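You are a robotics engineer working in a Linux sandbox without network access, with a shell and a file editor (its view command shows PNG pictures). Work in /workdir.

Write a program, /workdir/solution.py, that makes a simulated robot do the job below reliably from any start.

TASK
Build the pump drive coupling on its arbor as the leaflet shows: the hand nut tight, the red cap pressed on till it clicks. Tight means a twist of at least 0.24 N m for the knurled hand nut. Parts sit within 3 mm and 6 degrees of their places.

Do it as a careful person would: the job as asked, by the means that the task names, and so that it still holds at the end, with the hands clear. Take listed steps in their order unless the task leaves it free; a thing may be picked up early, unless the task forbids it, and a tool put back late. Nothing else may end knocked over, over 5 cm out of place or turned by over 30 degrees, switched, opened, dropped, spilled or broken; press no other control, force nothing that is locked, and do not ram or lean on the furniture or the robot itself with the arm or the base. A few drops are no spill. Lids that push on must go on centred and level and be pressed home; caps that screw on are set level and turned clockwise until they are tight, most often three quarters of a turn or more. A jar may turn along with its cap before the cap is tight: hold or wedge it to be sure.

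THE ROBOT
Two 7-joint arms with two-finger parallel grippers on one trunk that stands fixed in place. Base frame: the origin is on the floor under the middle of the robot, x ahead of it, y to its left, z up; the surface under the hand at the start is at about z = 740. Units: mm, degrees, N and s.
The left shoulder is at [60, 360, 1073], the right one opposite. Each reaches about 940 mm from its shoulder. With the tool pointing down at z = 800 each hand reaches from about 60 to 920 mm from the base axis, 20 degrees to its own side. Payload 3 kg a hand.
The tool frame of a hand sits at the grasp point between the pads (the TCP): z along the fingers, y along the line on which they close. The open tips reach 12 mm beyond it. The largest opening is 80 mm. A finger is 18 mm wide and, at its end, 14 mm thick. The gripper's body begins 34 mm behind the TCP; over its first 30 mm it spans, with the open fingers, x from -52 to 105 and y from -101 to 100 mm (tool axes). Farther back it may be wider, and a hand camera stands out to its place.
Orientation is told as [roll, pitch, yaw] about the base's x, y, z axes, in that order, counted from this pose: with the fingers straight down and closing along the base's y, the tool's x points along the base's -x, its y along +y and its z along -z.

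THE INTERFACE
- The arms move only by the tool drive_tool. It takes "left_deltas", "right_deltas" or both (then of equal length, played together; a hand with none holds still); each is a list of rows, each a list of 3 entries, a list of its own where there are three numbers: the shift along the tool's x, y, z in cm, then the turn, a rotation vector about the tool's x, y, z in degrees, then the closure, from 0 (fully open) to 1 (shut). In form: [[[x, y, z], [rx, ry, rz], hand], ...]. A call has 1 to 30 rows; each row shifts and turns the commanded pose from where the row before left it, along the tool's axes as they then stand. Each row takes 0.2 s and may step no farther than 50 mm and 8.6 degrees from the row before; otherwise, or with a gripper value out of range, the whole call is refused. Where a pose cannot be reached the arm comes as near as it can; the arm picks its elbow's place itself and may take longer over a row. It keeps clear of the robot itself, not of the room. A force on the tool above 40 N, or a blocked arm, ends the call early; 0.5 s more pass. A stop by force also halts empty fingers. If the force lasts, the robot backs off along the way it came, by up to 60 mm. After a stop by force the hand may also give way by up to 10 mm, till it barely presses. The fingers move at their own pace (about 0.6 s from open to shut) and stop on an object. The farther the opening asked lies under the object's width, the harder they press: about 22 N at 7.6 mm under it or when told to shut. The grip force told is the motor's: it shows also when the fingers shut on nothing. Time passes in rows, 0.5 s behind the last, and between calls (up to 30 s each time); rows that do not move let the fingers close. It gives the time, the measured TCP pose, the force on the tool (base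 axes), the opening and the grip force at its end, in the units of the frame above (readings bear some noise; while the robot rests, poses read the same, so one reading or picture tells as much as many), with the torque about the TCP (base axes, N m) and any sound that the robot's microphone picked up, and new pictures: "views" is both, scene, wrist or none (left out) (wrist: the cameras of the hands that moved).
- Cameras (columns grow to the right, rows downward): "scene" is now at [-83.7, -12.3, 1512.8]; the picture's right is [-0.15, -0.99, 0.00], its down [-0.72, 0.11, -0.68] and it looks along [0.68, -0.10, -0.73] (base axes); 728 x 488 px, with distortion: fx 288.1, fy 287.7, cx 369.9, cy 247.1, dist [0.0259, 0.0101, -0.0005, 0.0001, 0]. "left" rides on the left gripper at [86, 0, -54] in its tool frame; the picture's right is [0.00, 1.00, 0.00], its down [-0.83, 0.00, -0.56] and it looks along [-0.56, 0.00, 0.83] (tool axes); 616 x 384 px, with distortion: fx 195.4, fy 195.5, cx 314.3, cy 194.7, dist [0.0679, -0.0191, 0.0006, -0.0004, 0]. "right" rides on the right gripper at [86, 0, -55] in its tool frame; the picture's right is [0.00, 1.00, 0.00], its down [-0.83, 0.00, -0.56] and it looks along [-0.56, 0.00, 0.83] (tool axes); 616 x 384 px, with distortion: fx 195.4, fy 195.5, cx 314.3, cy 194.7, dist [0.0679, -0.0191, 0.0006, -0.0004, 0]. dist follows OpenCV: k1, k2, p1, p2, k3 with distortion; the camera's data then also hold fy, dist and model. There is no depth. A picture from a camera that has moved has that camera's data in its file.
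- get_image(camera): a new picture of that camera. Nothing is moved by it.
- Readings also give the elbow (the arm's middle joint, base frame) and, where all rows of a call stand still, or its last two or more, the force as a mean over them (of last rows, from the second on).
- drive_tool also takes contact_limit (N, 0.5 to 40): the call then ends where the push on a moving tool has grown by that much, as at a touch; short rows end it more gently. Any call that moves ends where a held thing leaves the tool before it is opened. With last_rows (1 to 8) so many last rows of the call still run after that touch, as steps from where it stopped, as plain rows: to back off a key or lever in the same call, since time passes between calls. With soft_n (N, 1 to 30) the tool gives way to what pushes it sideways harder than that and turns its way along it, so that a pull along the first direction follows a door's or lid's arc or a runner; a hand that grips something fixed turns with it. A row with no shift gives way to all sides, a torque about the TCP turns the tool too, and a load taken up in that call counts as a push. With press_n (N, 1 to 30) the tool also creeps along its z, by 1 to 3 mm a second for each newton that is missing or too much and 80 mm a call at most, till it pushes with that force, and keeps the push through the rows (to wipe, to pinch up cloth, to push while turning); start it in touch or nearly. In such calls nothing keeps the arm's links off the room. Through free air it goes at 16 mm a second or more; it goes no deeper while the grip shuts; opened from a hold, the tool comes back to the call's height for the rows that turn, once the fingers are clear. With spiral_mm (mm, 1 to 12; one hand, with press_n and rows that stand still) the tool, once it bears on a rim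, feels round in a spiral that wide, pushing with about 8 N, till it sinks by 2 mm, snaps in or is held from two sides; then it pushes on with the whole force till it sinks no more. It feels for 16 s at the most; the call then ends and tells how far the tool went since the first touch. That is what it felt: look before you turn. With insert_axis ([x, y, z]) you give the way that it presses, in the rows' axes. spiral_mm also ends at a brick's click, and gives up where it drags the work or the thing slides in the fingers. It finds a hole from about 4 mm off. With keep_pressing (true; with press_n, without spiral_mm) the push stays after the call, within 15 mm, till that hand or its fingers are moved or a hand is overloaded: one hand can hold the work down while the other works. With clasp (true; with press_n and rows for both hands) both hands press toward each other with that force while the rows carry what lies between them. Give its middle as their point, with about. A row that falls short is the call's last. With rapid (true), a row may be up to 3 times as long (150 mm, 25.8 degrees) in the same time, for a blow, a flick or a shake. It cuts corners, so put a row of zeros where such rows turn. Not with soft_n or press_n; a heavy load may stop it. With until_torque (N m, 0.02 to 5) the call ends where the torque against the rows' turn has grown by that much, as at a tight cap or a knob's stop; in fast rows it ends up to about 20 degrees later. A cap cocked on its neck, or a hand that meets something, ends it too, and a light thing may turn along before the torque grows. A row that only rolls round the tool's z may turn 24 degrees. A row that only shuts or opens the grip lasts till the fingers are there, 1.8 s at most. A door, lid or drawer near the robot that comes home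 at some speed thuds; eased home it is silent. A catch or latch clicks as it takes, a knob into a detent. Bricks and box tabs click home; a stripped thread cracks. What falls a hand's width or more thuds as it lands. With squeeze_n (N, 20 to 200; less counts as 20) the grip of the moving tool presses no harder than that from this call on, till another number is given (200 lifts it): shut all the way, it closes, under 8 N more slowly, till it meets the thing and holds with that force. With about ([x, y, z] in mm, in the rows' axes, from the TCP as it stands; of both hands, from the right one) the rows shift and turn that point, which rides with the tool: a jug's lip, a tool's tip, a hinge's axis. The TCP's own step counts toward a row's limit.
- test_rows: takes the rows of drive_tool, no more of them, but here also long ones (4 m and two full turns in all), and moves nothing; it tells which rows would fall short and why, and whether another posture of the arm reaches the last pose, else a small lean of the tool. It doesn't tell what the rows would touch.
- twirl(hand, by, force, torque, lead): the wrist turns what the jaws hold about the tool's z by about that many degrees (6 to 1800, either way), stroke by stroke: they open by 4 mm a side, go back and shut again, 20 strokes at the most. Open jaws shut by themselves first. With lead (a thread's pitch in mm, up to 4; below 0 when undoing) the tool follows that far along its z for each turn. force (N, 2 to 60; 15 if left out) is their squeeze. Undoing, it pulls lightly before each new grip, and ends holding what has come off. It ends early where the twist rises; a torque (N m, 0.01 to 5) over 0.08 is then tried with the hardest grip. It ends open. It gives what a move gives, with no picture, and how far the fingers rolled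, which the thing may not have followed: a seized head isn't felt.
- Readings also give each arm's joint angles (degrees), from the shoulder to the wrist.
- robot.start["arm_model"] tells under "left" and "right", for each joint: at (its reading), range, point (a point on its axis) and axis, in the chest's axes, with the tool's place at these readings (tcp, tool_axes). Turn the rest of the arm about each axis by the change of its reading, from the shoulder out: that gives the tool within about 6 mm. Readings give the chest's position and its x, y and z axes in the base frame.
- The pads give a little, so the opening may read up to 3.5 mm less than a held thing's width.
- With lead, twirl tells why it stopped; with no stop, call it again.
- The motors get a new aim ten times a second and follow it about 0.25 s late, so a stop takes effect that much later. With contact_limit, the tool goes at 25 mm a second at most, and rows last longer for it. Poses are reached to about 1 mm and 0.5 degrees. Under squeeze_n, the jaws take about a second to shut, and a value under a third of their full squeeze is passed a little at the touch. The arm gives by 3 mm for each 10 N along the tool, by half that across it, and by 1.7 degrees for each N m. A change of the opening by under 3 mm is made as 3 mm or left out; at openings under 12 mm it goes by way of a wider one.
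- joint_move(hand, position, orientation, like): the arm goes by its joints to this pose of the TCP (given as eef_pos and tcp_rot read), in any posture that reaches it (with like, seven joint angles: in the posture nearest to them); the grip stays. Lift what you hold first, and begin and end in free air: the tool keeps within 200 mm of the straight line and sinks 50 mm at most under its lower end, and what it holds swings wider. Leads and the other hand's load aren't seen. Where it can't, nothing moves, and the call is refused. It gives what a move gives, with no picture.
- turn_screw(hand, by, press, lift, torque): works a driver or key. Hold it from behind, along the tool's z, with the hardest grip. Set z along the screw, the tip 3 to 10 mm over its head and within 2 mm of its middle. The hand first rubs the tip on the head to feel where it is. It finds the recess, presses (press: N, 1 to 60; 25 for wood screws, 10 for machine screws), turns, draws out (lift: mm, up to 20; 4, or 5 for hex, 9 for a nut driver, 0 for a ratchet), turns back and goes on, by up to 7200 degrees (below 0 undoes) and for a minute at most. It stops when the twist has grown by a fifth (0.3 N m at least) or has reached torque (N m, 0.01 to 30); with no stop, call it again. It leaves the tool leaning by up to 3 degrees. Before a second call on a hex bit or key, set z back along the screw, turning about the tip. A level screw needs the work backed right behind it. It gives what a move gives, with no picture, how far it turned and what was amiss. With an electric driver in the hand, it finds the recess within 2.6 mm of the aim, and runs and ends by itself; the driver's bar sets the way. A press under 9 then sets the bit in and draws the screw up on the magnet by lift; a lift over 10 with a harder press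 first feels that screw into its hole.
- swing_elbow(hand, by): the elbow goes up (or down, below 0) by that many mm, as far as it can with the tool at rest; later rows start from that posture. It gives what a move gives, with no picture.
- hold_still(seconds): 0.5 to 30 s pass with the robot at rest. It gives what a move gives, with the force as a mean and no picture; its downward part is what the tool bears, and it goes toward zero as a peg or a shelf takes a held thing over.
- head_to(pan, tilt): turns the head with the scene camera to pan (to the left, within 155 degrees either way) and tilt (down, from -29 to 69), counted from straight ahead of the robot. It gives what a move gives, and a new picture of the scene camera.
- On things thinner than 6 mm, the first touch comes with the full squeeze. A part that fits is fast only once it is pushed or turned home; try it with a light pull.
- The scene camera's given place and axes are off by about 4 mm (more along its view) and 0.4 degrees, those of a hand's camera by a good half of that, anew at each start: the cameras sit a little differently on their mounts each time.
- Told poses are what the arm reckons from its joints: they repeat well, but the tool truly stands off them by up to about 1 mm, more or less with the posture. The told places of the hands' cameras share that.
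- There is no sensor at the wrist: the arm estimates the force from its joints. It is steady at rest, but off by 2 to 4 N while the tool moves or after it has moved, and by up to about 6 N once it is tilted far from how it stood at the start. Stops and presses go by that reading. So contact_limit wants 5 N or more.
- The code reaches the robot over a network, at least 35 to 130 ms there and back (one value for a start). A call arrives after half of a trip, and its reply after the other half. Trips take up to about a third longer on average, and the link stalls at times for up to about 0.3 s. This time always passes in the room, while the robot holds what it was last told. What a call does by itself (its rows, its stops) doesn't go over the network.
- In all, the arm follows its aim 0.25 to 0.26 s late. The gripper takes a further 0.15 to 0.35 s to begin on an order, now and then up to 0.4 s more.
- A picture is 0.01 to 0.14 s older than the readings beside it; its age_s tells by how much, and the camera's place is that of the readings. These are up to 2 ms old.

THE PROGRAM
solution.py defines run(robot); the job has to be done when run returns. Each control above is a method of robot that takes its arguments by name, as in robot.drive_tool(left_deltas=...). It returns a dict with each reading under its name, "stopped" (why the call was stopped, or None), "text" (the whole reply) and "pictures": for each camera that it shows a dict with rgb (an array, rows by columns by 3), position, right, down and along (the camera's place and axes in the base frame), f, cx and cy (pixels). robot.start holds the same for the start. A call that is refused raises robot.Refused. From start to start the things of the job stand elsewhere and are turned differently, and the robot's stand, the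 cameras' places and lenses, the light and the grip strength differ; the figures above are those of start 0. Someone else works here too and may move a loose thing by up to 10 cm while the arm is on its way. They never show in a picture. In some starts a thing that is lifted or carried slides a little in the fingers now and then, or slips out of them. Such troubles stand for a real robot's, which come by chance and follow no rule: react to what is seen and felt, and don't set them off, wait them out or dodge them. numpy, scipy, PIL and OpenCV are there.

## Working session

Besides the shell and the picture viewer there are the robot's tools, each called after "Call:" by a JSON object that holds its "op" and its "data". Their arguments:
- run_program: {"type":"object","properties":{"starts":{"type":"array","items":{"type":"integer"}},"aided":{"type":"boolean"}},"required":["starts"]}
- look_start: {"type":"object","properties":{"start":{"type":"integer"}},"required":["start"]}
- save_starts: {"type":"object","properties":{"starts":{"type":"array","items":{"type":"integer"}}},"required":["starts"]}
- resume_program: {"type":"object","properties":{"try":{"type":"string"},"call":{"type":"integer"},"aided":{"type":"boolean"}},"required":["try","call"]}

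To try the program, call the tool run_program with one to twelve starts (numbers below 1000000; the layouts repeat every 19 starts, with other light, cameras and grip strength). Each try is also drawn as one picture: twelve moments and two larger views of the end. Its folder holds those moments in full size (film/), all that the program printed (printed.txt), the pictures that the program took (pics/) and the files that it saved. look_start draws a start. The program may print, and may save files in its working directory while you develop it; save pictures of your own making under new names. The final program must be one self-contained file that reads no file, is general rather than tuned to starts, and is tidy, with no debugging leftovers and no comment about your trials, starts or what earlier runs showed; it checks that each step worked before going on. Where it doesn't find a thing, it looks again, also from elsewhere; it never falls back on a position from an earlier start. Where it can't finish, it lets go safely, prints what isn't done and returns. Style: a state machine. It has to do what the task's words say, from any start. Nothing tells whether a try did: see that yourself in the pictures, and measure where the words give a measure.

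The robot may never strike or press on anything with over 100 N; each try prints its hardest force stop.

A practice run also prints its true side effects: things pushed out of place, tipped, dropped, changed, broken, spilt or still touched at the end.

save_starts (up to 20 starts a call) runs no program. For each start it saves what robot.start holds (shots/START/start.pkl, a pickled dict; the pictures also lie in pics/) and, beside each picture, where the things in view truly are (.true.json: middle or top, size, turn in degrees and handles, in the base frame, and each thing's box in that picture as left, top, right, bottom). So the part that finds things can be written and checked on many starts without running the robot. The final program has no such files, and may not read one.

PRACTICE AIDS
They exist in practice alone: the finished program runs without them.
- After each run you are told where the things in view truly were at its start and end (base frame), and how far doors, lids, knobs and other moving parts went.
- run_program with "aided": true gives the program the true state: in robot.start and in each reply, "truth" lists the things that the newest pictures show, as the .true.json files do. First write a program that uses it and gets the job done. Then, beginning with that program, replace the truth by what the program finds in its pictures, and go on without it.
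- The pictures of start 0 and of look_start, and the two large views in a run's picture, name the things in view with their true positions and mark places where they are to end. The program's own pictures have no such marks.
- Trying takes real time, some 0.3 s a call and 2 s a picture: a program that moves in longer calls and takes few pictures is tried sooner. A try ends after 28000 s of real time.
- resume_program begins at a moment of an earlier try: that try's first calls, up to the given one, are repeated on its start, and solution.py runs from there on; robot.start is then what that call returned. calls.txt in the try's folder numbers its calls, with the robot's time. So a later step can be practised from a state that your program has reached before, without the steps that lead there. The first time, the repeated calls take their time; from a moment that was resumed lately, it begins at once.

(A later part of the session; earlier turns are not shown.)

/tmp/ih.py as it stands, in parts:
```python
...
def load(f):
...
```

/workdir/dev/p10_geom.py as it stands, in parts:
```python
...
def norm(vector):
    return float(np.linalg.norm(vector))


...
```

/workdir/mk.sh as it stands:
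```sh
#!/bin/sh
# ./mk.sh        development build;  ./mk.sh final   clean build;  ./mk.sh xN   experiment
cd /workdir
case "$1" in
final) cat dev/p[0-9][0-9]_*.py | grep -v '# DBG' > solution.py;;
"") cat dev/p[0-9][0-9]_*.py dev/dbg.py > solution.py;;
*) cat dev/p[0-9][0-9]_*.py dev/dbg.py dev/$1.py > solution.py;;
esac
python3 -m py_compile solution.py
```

```bash
cd /workdir; ./mk.sh final; cp solution.py dev_old/final_f.py; awk 'length>120' solution.py; grep -n -i -E "DBG|note\(|truth|pickle|Spy|[^_]open\(" solution.py
```

```text
(no output)
```

Call:
{"op": "run_program", "data": {"starts": [205,206,207,208,209,210,211,212,213,214,215,216]}}

```text
start 205: the program ran to its end; ended at 1101 s after 499 calls; force stops 0; side effects: none; picture: runs/065_start205/film.png
truly, at the start (base frame, mm): drive pin middle [792.0, 210.0, 762.0], turned 116.0 degrees; coupling bush middle [947.0, -373.0, 757.0], turned 55.0 degrees; drive pin middle [599.0, 58.0, 762.0], turned 175.0 degrees; coupling bush middle [772.0, -88.0, 757.0], turned -95.0 degrees; drive pin middle [658.0, 37.0, 762.0], turned 34.0 degrees; coupling bush middle [782.0, -398.0, 757.0], turned 39.0 degrees; drive pin middle [621.0, 210.0, 762.0], turned 173.0 degrees; coupling bush middle [633.0, -304.0, 757.0], turned -100.0 degrees; square-bore drive hub middle [430.0, 45.0, 753.0], turned -76.0 degrees; spacer collar middle [427.0, 156.0, 745.0], turned -160.0 degrees; pump-side hub middle [487.0, -281.0, 756.0], turned -149.0 degrees; thrust washer middle [578.0, -457.0, 754.0], turned -85.0 degrees; knurled hand nut middle [760.0, -160.0, 748.0], turned -105.0 degrees; thread guard cap middle [783.0, 140.0, 747.0], turned -88.0 degrees; washer stand middle [578.0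, -457.0, 746.0], turned -85.0 degrees
truly, at the end (base frame, mm): drive pin middle [609.0, -141.0, 788.0], turned 135.0 degrees; coupling bush middle [609.0, -142.0, 793.0], turned 135.0 degrees; drive pin middle [661.0, -89.0, 788.0], turned 125.0 degrees; coupling bush middle [609.0, -89.0, 793.0], turned -119.0 degrees; drive pin middle [662.0, -141.0, 788.0], turned -108.0 degrees; coupling bush middle [661.0, -89.0, 793.0], turned 1.0 degrees; drive pin middle [609.0, -89.0, 788.0], turned 23.0 degrees; coupling bush middle [662.0, -141.0, 793.0], turned -179.0 degrees; square-bore drive hub middle [635.0, -115.0, 777.0], turned -90.0 degrees; pump-side hub middle [635.0, -115.0, 816.0], turned -89.0 degrees; thrust washer middle [635.0, -115.0, 834.0], turned -11.0 degrees; knurled hand nut middle [635.0, -115.0, 844.0], turned -104.0 degrees; thread guard cap middle [635.0, -115.0, 863.0], turned -67.0 degrees
The pin could not be taken where it was seen; looking again.
The pin could not be taken where it was seen; looking again.
The pump hub has slipped out of the fingers; looking for it.
The coupling is built.

start 206: the program ran to its end; ended at 965 s after 420 calls; force stops 0; side effects: none; picture: runs/065_start206/film.png
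truly, at the start (base frame, mm): drive pin middle [723.0, 279.0, 762.0], turned -76.0 degrees; coupling bush middle [756.0, -73.0, 757.0], turned 10.0 degrees; drive pin middle [542.0, 52.0, 762.0], turned -79.0 degrees; coupling bush middle [655.0, -91.0, 757.0], turned -90.0 degrees; drive pin middle [792.0, 38.0, 762.0], turned 155.0 degrees; coupling bush middle [759.0, -293.0, 757.0], turned 180.0 degrees; drive pin middle [597.0, 377.0, 762.0], turned -100.0 degrees; coupling bush middle [820.0, -139.0, 757.0], turned -127.0 degrees; square-bore drive hub middle [634.0, 275.0, 753.0], turned 92.0 degrees; spacer collar middle [503.0, 398.0, 745.0], turned 159.0 degrees; pump-side hub middle [555.0, -108.0, 756.0], turned -118.0 degrees; thrust washer middle [673.0, -199.0, 754.0], turned -103.0 degrees; knurled hand nut middle [755.0, -214.0, 748.0], turned 140.0 degrees; thread guard cap middle [837.0, 338.0, 747.0], turned -104.0 degrees; washer stand middle [673.0, -199.0, 746.0], turned -103.0 degrees
truly, at the end (base frame, mm): drive pin middle [659.0, 58.0, 788.0], turned 178.0 degrees; coupling bush middle [658.0, 111.0, 793.0], turned 21.0 degrees; coupling bush middle [711.0, 111.0, 793.0], turned 98.0 degrees; drive pin middle [658.0, 111.0, 788.0], turned 116.0 degrees; coupling bush middle [711.0, 59.0, 793.0], turned 61.0 degrees; drive pin middle [711.0, 111.0, 788.0], turned 2.0 degrees; coupling bush middle [659.0, 58.0, 793.0], turned -62.0 degrees; square-bore drive hub middle [685.0, 85.0, 777.0], turned 90.0 degrees; pump-side hub middle [685.0, 85.0, 816.0], turned -89.0 degrees; thrust washer middle [685.0, 86.0, 834.0], turned 11.0 degrees; knurled hand nut middle [685.0, 85.0, 844.0], turned 117.0 degrees; thread guard cap middle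 [685.0, 85.0, 863.0], turned -168.0 degrees
The bush could not be taken where it was seen; looking again.
The coupling is built.

start 207: the program ran to its end; ended at 858 s after 381 calls; force stops 0; side effects: none; picture: runs/065_start207/film.png
truly, at the start (base frame, mm): drive pin middle [638.0, 253.0, 762.0], turned 82.0 degrees; coupling bush middle [685.0, -204.0, 757.0], turned -152.0 degrees; drive pin middle [720.0, -44.0, 762.0], turned 178.0 degrees; coupling bush middle [777.0, -193.0, 757.0], turned -64.0 degrees; drive pin middle [763.0, 58.0, 762.0], turned 113.0 degrees; coupling bush middle [456.0, 131.0, 757.0], turned 170.0 degrees; drive pin middle [752.0, 125.0, 762.0], turned 115.0 degrees; coupling bush middle [764.0, -353.0, 757.0], turned 166.0 degrees; square-bore drive hub middle [377.0, 244.0, 753.0], turned 165.0 degrees; spacer collar middle [798.0, 336.0, 745.0], turned -65.0 degrees; pump-side hub middle [617.0, -72.0, 756.0], turned 11.0 degrees; thrust washer middle [536.0, -204.0, 754.0], turned -123.0 degrees; knurled hand nut middle [834.0, -306.0, 748.0], turned -22.0 degrees; thread guard cap middle [767.0, 181.0, 747.0], turned -9.0 degrees; washer stand middle [536.0, -204.0, 746.0], turned -123.0 degrees; pin rack middle [725.0, 340.0, 750.0], turned -90.0 degrees
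truly, at the end (base frame, mm): coupling bush middle [661.0, 111.0, 793.0], turned 93.0 degrees; drive pin middle [609.0, 112.0, 788.0], turned 168.0 degrees; coupling bush middle [609.0, 59.0, 793.0], turned -13.0 degrees; drive pin middle [609.0, 59.0, 788.0], turned 144.0 degrees; coupling bush middle [662.0, 59.0, 793.0], turned 180.0 degrees; drive pin middle [661.0, 111.0, 788.0], turned -74.0 degrees; coupling bush middle [609.0, 111.0, 793.0], turned -149.0 degrees; square-bore drive hub middle [635.0, 85.0, 777.0], turned 90.0 degrees; pump-side hub middle [635.0, 85.0, 816.0], turned 90.0 degrees; thrust washer middle [636.0, 85.0, 834.0], turned -169.0 degrees; knurled hand nut middle [635.0, 85.0, 844.0], turned -71.0 degrees; thread guard cap middle [635.0, 85.0, 863.0], turned -74.0 degrees
The coupling is built.

start 208: the program ran to its end; ended at 937 s after 411 calls; force stops 0; side effects: none; picture: runs/065_start208/film.png
truly, at the start (base frame, mm): drive pin middle [770.0, 67.0, 762.0], turned 137.0 degrees; coupling bush middle [696.0, -172.0, 757.0], turned 147.0 degrees; drive pin middle [505.0, 301.0, 762.0], turned -44.0 degrees; coupling bush middle [761.0, -360.0, 757.0], turned -108.0 degrees; drive pin middle [728.0, 237.0, 762.0], turned 58.0 degrees; coupling bush middle [762.0, 27.0, 757.0], turned -179.0 degrees; drive pin middle [632.0, -103.0, 762.0], turned -107.0 degrees; coupling bush middle [887.0, -396.0, 757.0], turned 5.0 degrees; square-bore drive hub middle [888.0, 323.0, 753.0], turned 85.0 degrees; spacer collar middle [660.0, 318.0, 745.0], turned 88.0 degrees; pump-side hub middle [420.0, -174.0, 756.0], turned -118.0 degrees; thrust washer middle [668.0, -283.0, 754.0], turned -121.0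 degrees; knurled hand nut middle [539.0, -205.0, 748.0], turned -96.0 degrees; thread guard cap middle [717.0, 327.0, 747.0], turned -114.0 degrees; washer stand middle [668.0, -283.0, 746.0], turned -121.0 degrees; pin rack middle [775.0, 240.0, 750.0], turned -90.0 degrees
truly, at the end (base frame, mm): coupling bush middle [711.0, -41.0, 793.0], turned 28.0 degrees; drive pin middle [711.0, 11.0, 788.0], turned 65.0 degrees; coupling bush middle [711.0, 11.0, 793.0], turned -127.0 degrees; drive pin middle [659.0, 11.0, 788.0], turned -162.0 degrees; coupling bush middle [659.0, -41.0, 793.0], turned -164.0 degrees; drive pin middle [711.0, -41.0, 788.0], turned 133.0 degrees; coupling bush middle [659.0, 11.0, 793.0], turned -65.0 degrees; square-bore drive hub middle [685.0, -15.0, 777.0], turned 89.0 degrees; pump-side hub middle [685.0, -15.0, 816.0], turned -89.0 degrees; thrust washer middle [685.0, -14.0, 834.0], turned -17.0 degrees; knurled hand nut middle [685.0, -15.0, 844.0], turned -153.0 degrees; thread guard cap middle [685.0, -15.0, 863.0], turned -167.0 degrees
The pin could not be taken where it was seen; looking again.
The coupling is built.

start 209: the program ran to its end; ended at 1202 s after 529 calls; force stops 0; side effects: none; picture: runs/065_start209/film.png
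truly, at the start (base frame, mm): drive pin middle [761.0, -117.0, 762.0], turned -132.0 degrees; coupling bush middle [554.0, -218.0, 757.0], turned 105.0 degrees; drive pin middle [662.0, 15.0, 762.0], turned -90.0 degrees; coupling bush middle [749.0, -57.0, 757.0], turned 65.0 degrees; drive pin middle [627.0, 174.0, 762.0], turned -58.0 degrees; coupling bush middle [827.0, -422.0, 757.0], turned -90.0 degrees; drive pin middle [464.0, -88.0, 762.0], turned -160.0 degrees; coupling bush middle [486.0, -396.0, 757.0], turned -148.0 degrees; square-bore drive hub middle [557.0, 62.0, 753.0], turned 66.0 degrees; spacer collar middle [639.0, 235.0, 745.0], turned 168.0 degrees; pump-side hub middle [682.0, -439.0, 756.0], turned -179.0 degrees; thrust washer middle [642.0, -346.0, 754.0], turned -85.0 degrees; knurled hand nut middle [661.0, -275.0, 748.0], turned 8.0 degrees; thread guard cap middle [785.0, 229.0, 747.0], turned -105.0 degrees; washer stand middle [642.0, -346.0, 746.0], turned -85.0 degrees; pin rack middle [725.0, 140.0, 750.0], turned -90.0 degrees
truly, at the end (base frame, mm): drive pin middle [662.0, -141.0, 788.0], turned 48.0 degrees; coupling bush middle [662.0, -140.0, 793.0], turned 60.0 degrees; drive pin middle [609.0, -142.0, 788.0], turned -41.0 degrees; coupling bush middle [609.0, -89.0, 793.0], turned -165.0 degrees; drive pin middle [609.0, -89.0, 788.0], turned 153.0 degrees; coupling bush middle [610.0, -142.0, 793.0], turned -133.0 degrees; drive pin middle [661.0, -88.0, 788.0], turned 150.0 degrees; coupling bush middle [661.0, -88.0, 793.0], turned -157.0 degrees; square-bore drive hub middle [635.0, -115.0, 777.0], turned 1.0 degrees; pump-side hub middle [635.0, -115.0, 816.0], turned -179.0 degrees; thrust washer middle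 [635.0, -115.0, 834.0], turned 12.0 degrees; knurled hand nut middle [635.0, -115.0, 844.0], turned -43.0 degrees; thread guard cap middle [635.0, -115.0, 863.0], turned 178.0 degrees
The pin has slipped out of the fingers; looking for it.
The bush could not be taken where it was seen; looking again.
The pump hub has slipped out of the fingers; looking for it.
The coupling is built.

start 210: the program ran to its end; ended at 1497 s after 619 calls; force stops 0; side effects: none; picture: runs/065_start210/film.png
truly, at the start (base frame, mm): drive pin middle [668.0, 287.0, 762.0], turned 124.0 degrees; coupling bush middle [602.0, -383.0, 757.0], turned 82.0 degrees; drive pin middle [727.0, 101.0, 762.0], turned 77.0 degrees; coupling bush middle [765.0, 42.0, 757.0], turned 19.0 degrees; drive pin middle [391.0, 250.0, 762.0], turned 34.0 degrees; coupling bush middle [596.0, -103.0, 757.0], turned 10.0 degrees; drive pin middle [797.0, 278.0, 762.0], turned -138.0 degrees; coupling bush middle [720.0, -79.0, 757.0], turned -109.0 degrees; square-bore drive hub middle [523.0, 192.0, 753.0], turned -150.0 degrees; spacer collar middle [514.0, -18.0, 745.0], turned -149.0 degrees; pump-side hub middle [713.0, -210.0, 756.0], turned 161.0 degrees; thrust washer middle [487.0, -248.0, 754.0], turned -95.0 degrees; knurled hand nut middle [494.0, -135.0, 748.0], turned -141.0 degrees; thread guard cap middle [626.0, 215.0, 747.0], turned -179.0 degrees; pin rack middle [725.0, 290.0, 750.0], turned -90.0 degrees; washer stand middle [487.0, -248.0, 746.0], turned -95.0 degrees
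truly, at the end (base frame, mm): drive pin middle [610.0, 8.0, 788.0], turned -54.0 degrees; coupling bush middle [607.0, 60.0, 793.0], turned -177.0 degrees; coupling bush middle [659.0, 62.0, 793.0], turned -130.0 degrees; drive pin middle [660.0, 62.0, 788.0], turned 126.0 degrees; coupling bush middle [662.0, 10.0, 793.0], turned -85.0 degrees; drive pin middle [608.0, 60.0, 788.0], turned 8.0 degrees; coupling bush middle [610.0, 7.0, 793.0], turned -29.0 degrees; square-bore drive hub middle [635.0, 35.0, 777.0], turned -178.0 degrees; pump-side hub middle [635.0, 35.0, 816.0], turned -176.0 degrees; thrust washer middle [635.0, 34.0, 834.0], turned 10.0 degrees; knurled hand nut middle [635.0, 35.0, 844.0], turned 143.0 degrees; thread guard cap middle [635.0, 35.0, 863.0], turned 162.0 degrees
The pin has slipped out of the fingers; looking for it.
The pin could not be taken where it was seen; looking again.
The pin has slipped out of the fingers; looking for it.
The coupling is built.

start 211: the program ran to its end; ended at 971 s after 441 calls; force stops 0; side effects: none; picture: runs/065_start211/film.png
truly, at the start (base frame, mm): drive pin middle [757.0, 47.0, 762.0], turned 89.0 degrees; coupling bush middle [680.0, -341.0, 757.0], turned -133.0 degrees; drive pin middle [756.0, 12.0, 762.0], turned -37.0 degrees; coupling bush middle [573.0, -290.0, 757.0], turned -111.0 degrees; drive pin middle [570.0, 137.0, 762.0], turned 133.0 degrees; coupling bush middle [788.0, -252.0, 757.0], turned 0.0 degrees; drive pin middle [788.0, 124.0, 762.0], turned -86.0 degrees; coupling bush middle [783.0, -380.0, 757.0], turned -70.0 degrees; square-bore drive hub middle [836.0, 267.0, 753.0], turned -60.0 degrees; spacer collar middle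 [590.0, 82.0, 745.0], turned -165.0 degrees; pump-side hub middle [428.0, -91.0, 756.0], turned -134.0 degrees; thrust washer middle [501.0, -370.0, 754.0], turned -60.0 degrees; knurled hand nut middle [658.0, -278.0, 748.0], turned 156.0 degrees; thread guard cap middle [454.0, 84.0, 747.0], turned 34.0 degrees; washer stand middle [501.0, -370.0, 746.0], turned -60.0 degrees; pin rack middle [725.0, 190.0, 750.0], turned -90.0 degrees
truly, at the end (base frame, mm): drive pin middle [609.0, -39.0, 788.0], turned -95.0 degrees; coupling bush middle [661.0, -90.0, 793.0], turned 119.0 degrees; drive pin middle [609.0, -91.0, 788.0], turned -16.0 degrees; coupling bush middle [661.0, -39.0, 793.0], turned -120.0 degrees; drive pin middle [661.0, -39.0, 788.0], turned 34.0 degrees; coupling bush middle [610.0, -91.0, 793.0], turned 165.0 degrees; drive pin middle [661.0, -91.0, 788.0], turned -116.0 degrees; coupling bush middle [609.0, -39.0, 793.0], turned -50.0 degrees; square-bore drive hub middle [635.0, -65.0, 777.0], turned 90.0 degrees; spacer collar middle [635.0, -65.0, 795.0], turned 174.0 degrees; pump-side hub middle [635.0, -65.0, 816.0], turned -90.0 degrees; thrust washer middle [635.0, -66.0, 834.0], turned 13.0 degrees; knurled hand nut middle [635.0, -65.0, 844.0], turned 100.0 degrees; thread guard cap middle [635.0, -65.0, 863.0], turned 21.0 degrees
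The pin has slipped out of the fingers; looking for it.
The coupling is built.

start 212: the program ran to its end; ended at 812 s after 366 calls; force stops 0; side effects: none; picture: runs/065_start212/film.png
truly, at the start (base frame, mm): drive pin middle [632.0, 63.0, 762.0], turned -21.0 degrees; coupling bush middle [772.0, -164.0, 757.0], turned -131.0 degrees; drive pin middle [701.0, 61.0, 762.0], turned -102.0 degrees; coupling bush middle [708.0, -290.0, 757.0], turned 6.0 degrees; drive pin middle [574.0, 355.0, 762.0], turned 177.0 degrees; coupling bush middle [795.0, -344.0, 757.0], turned 18.0 degrees; drive pin middle [631.0, 101.0, 762.0], turned 66.0 degrees; coupling bush middle [791.0, -412.0, 757.0], turned -135.0 degrees; square-bore drive hub middle [524.0, 30.0, 753.0], turned 54.0 degrees; spacer collar middle [543.0, 244.0, 745.0], turned 135.0 degrees; pump-side hub middle [515.0, -211.0, 756.0], turned -157.0 degrees; thrust washer middle [702.0, -420.0, 754.0], turned -76.0 degrees; knurled hand nut middle [743.0, -227.0, 748.0], turned 120.0 degrees; thread guard cap middle [665.0, 132.0, 747.0], turned -151.0 degrees; washer stand middle [702.0, -420.0, 746.0], turned -76.0 degrees; pin rack middle [775.0, 190.0, 750.0], turned -90.0 degrees
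truly, at the end (base frame, mm): coupling bush middle [659.0, -91.0, 793.0], turned -66.0 degrees; drive pin middle [658.0, -39.0, 788.0], turned -132.0 degrees; coupling bush middle [711.0, -91.0, 793.0], turned -93.0 degrees; drive pin middle [711.0, -39.0, 788.0], turned -101.0 degrees; coupling bush middle [658.0, -39.0, 793.0], turned 32.0 degrees; drive pin middle [659.0, -91.0, 788.0], turned 46.0 degrees; coupling bush middle [711.0, -38.0, 793.0], turned 146.0 degrees; square-bore drive hub middle [685.0, -65.0, 777.0], turned 0.0 degrees; pump-side hub middle [685.0, -65.0, 816.0], turned -89.0 degrees; thrust washer middle [686.0, -65.0, 834.0], turned 17.0 degrees; knurled hand nut middle [685.0, -65.0, 844.0], turned 79.0 degrees; thread guard cap middle [685.0, -65.0, 863.0], turned -141.0 degrees
The coupling is built.

start 213: the program ran to its end; ended at 978 s after 438 calls; force stops 0; side effects: none; picture: runs/065_start213/film.png
truly, at the start (base frame, mm): drive pin middle [719.0, 180.0, 762.0], turned -37.0 degrees; coupling bush middle [572.0, -118.0, 757.0], turned -76.0 degrees; drive pin middle [750.0, 131.0, 762.0], turned 53.0 degrees; coupling bush middle [539.0, -266.0, 757.0], turned 163.0 degrees; drive pin middle [658.0, 387.0, 762.0], turned 76.0 degrees; coupling bush middle [757.0, 23.0, 757.0], turned 163.0 degrees; drive pin middle [504.0, 196.0, 762.0], turned 38.0 degrees; coupling bush middle [673.0, -108.0, 757.0], turned -180.0 degrees; square-bore drive hub middle [424.0, 341.0, 753.0], turned 13.0 degrees; spacer collar middle [664.0, 474.0, 745.0], turned 152.0 degrees; pump-side hub middle [449.0, 70.0, 756.0], turned 163.0 degrees; thrust washer middle [649.0, -250.0, 754.0], turned -92.0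 degrees; knurled hand nut middle [499.0, -75.0, 748.0], turned 156.0 degrees; thread guard cap middle [668.0, 344.0, 747.0], turned 13.0 degrees; pin rack middle [725.0, 340.0, 750.0], turned -90.0 degrees; inlet dust cap middle [565.0, 660.0, 748.0], turned -90.0 degrees
truly, at the end (base frame, mm): drive pin middle [609.0, 58.0, 788.0], turned -87.0 degrees; coupling bush middle [662.0, 59.0, 793.0], turned -16.0 degrees; drive pin middle [609.0, 111.0, 788.0], turned -138.0 degrees; coupling bush middle [608.0, 111.0, 793.0], turned -107.0 degrees; drive pin middle [661.0, 111.0, 788.0], turned 147.0 degrees; coupling bush middle [609.0, 58.0, 793.0], turned -167.0 degrees; coupling bush middle [661.0, 111.0, 793.0], turned 38.0 degrees; square-bore drive hub middle [635.0, 85.0, 777.0], turned 1.0 degrees; pump-side hub middle [635.0, 85.0, 816.0], turned -179.0 degrees; thrust washer middle [635.0, 85.0, 834.0], turned -19.0 degrees; knurled hand nut middle [635.0, 85.0, 844.0], turned 72.0 degrees; thread guard cap middle [635.0, 85.0, 863.0], turned -45.0 degrees
The pin could not be taken where it was seen; looking again.
The coupling is built.

start 214: the program ran to its end; ended at 1279 s after 554 calls; force stops 0; side effects: none; picture: runs/065_start214/film.png
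truly, at the start (base frame, mm): drive pin middle [679.0, 366.0, 762.0], turned -130.0 degrees; coupling bush middle [741.0, -248.0, 757.0], turned -156.0 degrees; drive pin middle [740.0, 118.0, 762.0], turned 80.0 degrees; coupling bush middle [783.0, -197.0, 757.0], turned -94.0 degrees; drive pin middle [745.0, -123.0, 762.0], turned 57.0 degrees; coupling bush middle [633.0, -435.0, 757.0], turned 70.0 degrees; drive pin middle [745.0, -41.0, 762.0], turned 15.0 degrees; coupling bush middle [737.0, -411.0, 757.0], turned -102.0 degrees; square-bore drive hub middle [577.0, 214.0, 753.0], turned 35.0 degrees; spacer collar middle [524.0, -41.0, 745.0], turned 164.0 degrees; pump-side hub middle [616.0, -214.0, 756.0], turned 163.0 degrees; thrust washer middle [582.0, -361.0, 754.0], turned -92.0 degrees; knurled hand nut middle [461.0, -113.0, 748.0], turned 132.0 degrees; thread guard cap middle [759.0, 56.0, 747.0], turned -173.0 degrees; pin rack middle [725.0, 240.0, 750.0], turned -90.0 degrees; washer stand middle [582.0, -361.0, 746.0], turned -92.0 degrees
truly, at the end (base frame, mm): drive pin middle [661.0, 11.0, 788.0], turned -59.0 degrees; coupling bush middle [609.0, -41.0, 793.0], turned -179.0 degrees; drive pin middle [609.0, -41.0, 788.0], turned 90.0 degrees; coupling bush middle [608.0, 11.0, 793.0], turned 17.0 degrees; coupling bush middle [661.0, -41.0, 793.0], turned -15.0 degrees; drive pin middle [609.0, 11.0, 788.0], turned 14.0 degrees; coupling bush middle [661.0, 11.0, 793.0], turned -90.0 degrees; square-bore drive hub middle [635.0, -15.0, 777.0], turned 0.0 degrees; pump-side hub middle [635.0, -15.0, 816.0], turned -179.0 degrees; thrust washer middle [635.0, -16.0, 834.0], turned 13.0 degrees; knurled hand nut middle [635.0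, -15.0, 844.0], turned 73.0 degrees; thread guard cap middle [635.0, -15.0, 863.0], turned 122.0 degrees
The bush has slipped out of the fingers; looking for it.
The bush has slipped out of the fingers; looking for it.
The pump hub has slipped out of the fingers; looking for it.
The nut has slipped out of the fingers; looking for it.
The coupling is built.

start 215: the program ran to its end; ended at 966 s after 430 calls; force stops 0; side effects: none; picture: runs/065_start215/film.png
truly, at the start (base frame, mm): drive pin middle [650.0, 279.0, 762.0], turned -104.0 degrees; coupling bush middle [543.0, 19.0, 757.0], turned 41.0 degrees; drive pin middle [765.0, 6.0, 762.0], turned 105.0 degrees; coupling bush middle [531.0, -52.0, 757.0], turned -46.0 degrees; drive pin middle [822.0, 208.0, 762.0], turned -9.0 degrees; coupling bush middle [711.0, -275.0, 757.0], turned 63.0 degrees; drive pin middle [490.0, -62.0, 762.0], turned -140.0 degrees; coupling bush middle [804.0, -374.0, 757.0], turned 0.0 degrees; square-bore drive hub middle [614.0, 135.0, 753.0], turned -87.0 degrees; spacer collar middle [482.0, 1.0, 745.0], turned 98.0 degrees; pump-side hub middle [575.0, -215.0, 756.0], turned 72.0 degrees; thrust washer middle [545.0, -347.0, 754.0], turned -73.0 degrees; knurled hand nut middle [752.0, -196.0, 748.0], turned -91.0 degrees; thread guard cap middle [578.0, 232.0, 747.0], turned -81.0 degrees; pin rack middle [725.0, 190.0, 750.0], turned -90.0 degrees; washer stand middle [545.0, -347.0, 746.0], turned -73.0 degrees
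truly, at the end (base frame, mm): drive pin middle [608.0, -91.0, 788.0], turned 155.0 degrees; coupling bush middle [609.0, -38.0, 793.0], turned 35.0 degrees; coupling bush middle [609.0, -91.0, 793.0], turned -31.0 degrees; drive pin middle [608.0, -38.0, 788.0], turned -39.0 degrees; coupling bush middle [661.0, -39.0, 793.0], turned 43.0 degrees; drive pin middle [661.0, -39.0, 788.0], turned -122.0 degrees; coupling bush middle [661.0, -90.0, 793.0], turned -130.0 degrees; square-bore drive hub middle [635.0, -65.0, 777.0], turned 90.0 degrees; pump-side hub middle [635.0, -64.0, 816.0], turned 90.0 degrees; thrust washer middle [635.0, -64.0, 834.0], turned 11.0 degrees; knurled hand nut middle [635.0, -65.0, 844.0], turned -110.0 degrees; thread guard cap middle [635.0, -65.0, 863.0], turned -95.0 degrees
The drive hub has slipped out of the fingers; looking for it.
The coupling is built.

start 216: the program ran to its end; ended at 908 s after 407 calls; force stops 0; side effects: none; picture: runs/065_start216/film.png
truly, at the start (base frame, mm): drive pin middle [393.0, 161.0, 762.0], turned -109.0 degrees; coupling bush middle [789.0, 30.0, 757.0], turned -129.0 degrees; drive pin middle [589.0, 427.0, 762.0], turned 77.0 degrees; coupling bush middle [667.0, -320.0, 757.0], turned 83.0 degrees; drive pin middle [726.0, 101.0, 762.0], turned 99.0 degrees; coupling bush middle [681.0, -19.0, 757.0], turned -78.0 degrees; drive pin middle [776.0, 73.0, 762.0], turned -6.0 degrees; coupling bush middle [634.0, -108.0, 757.0], turned 52.0 degrees; square-bore drive hub middle [571.0, 298.0, 753.0], turned 83.0 degrees; spacer collar middle [459.0, 131.0, 745.0], turned 80.0 degrees; pump-side hub middle [525.0, -106.0, 756.0], turned -117.0 degrees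; thrust washer middle [516.0, -246.0, 754.0], turned -100.0 degrees; knurled hand nut middle [641.0, -212.0, 748.0], turned -55.0 degrees; thread guard cap middle [773.0, 270.0, 747.0], turned -136.0 degrees; washer stand middle [516.0, -246.0, 746.0], turned -100.0 degrees; pin rack middle [725.0, 340.0, 750.0], turned -90.0 degrees
truly, at the end (base frame, mm): drive pin middle [662.0, 110.0, 788.0], turned -1.0 degrees; coupling bush middle [662.0, 110.0, 793.0], turned 75.0 degrees; coupling bush middle [610.0, 112.0, 793.0], turned 165.0 degrees; drive pin middle [608.0, 60.0, 788.0], turned 98.0 degrees; coupling bush middle [608.0, 60.0, 793.0], turned -115.0 degrees; drive pin middle [610.0, 112.0, 788.0], turned 179.0 degrees; coupling bush middle [660.0, 58.0, 793.0], turned 146.0 degrees; square-bore drive hub middle [635.0, 85.0, 777.0], turned -2.0 degrees; pump-side hub middle [635.0, 85.0, 816.0], turned -2.0 degrees; thrust washer middle [635.0, 85.0, 834.0], turned 44.0 degrees; knurled hand nut middle [635.0, 85.0, 844.0], turned -117.0 degrees; thread guard cap middle [635.0, 85.0, 863.0], turned 151.0 degrees
The coupling is built.
```

```bash
cd /workdir; cat runs/065_start206/pics/$(ls runs/065_start206/pics | grep json | tail -1) | head -c 600; echo; cat > /tmp/endm.py <<'E'
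import sys,glob,json,os,re
import numpy as np, cv2
# arbor places from the true end lists
def crop(f,c,half=75):
    j=json.load(open(f)); im=cv2.imread(f[:-4]+'png')
    R=np.array([j['right'],j['down'],j['along']]); q=R@(c-np.array(j['position']))
    if q[2]<50: return None
    u=j['f']*q[0]/q[2]+j['cx']; v=j['f']*q[1]/q[2]+j['cy']; r=j['f']*half/q[2]
    if not(60<u<556 and 30<v<330): return None
    s=150/r; M=np.array([[s,0,150-s*u],[0,s,150-s*v]])
    return cv2.warpAffine(im,M,(300,300),flags=cv2.INTER_CUBIC),np.linalg.norm(c-np.array(j['position']))
run=sys.argv[1]; A=eval(sys.argv[2]); tiles=[]
for s,(x,y) in A.items():
    fs=[f for f in sorted(glob.glob(f'runs/{run}_start{s}/pics/*.json')) if 'scene' not in f]
    c=np.array([x,y,800.]); near=[(f,crop(f,c)) for f in fs]; near=[(f,t[0]) for f,t in near if t and t[1]<260]
    # the last picture with much orange and little blue on the stack, and the last one of all
    def blue(t): t=t[90:210,90:210].astype(int); return ((t[...,0]>t[...,2]+25)).mean()
    def orange(t): t=t.astype(int); return ((t[...,2]>t[...,0]+80)&(t[...,2]>t[...,1]+45)).mean()
    pre=[t for f,t in near if blue(t)<0.03 and orange(t)>0.02]
    for t in (pre[-1],near[-1][1]):
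        t=t.copy(); cv2.putText(t,str(s),(5,20),0,0.7,(0,255,255),2); tiles.append(t)
while len(tiles)%6: tiles.append(np.zeros_like(tiles[0]))
cv2.imwrite('/tmp/endm.png',np.vstack([np.hstack(tiles[k:k+6]) for k in range(0,len(tiles),6)]))
E
python3 /tmp/endm.py 065 "{205:(635,-115),206:(685,85),207:(635,85),208:(685,-15),209:(635,-115),210:(635,35),211:(635,-65),212:(685,-65),213:(635,85),214:(635,-15),215:(635,-65),216:(635,85)}"
```

```text
{"position": [664.2, 169.2, 957.9], "right": [0.9657, 0.2595, 0.0032], "down": [0.2129, -0.7993, 0.562], "along": [0.1484, -0.542, -0.8271], "f": 195.4, "cx": 314.3, "cy": 194.7, "fy": 195.5, "dist": [0.0679, -0.0191, 0.0006, -0.0004, 0], "model": "radial", "age_s": 0.042}
```

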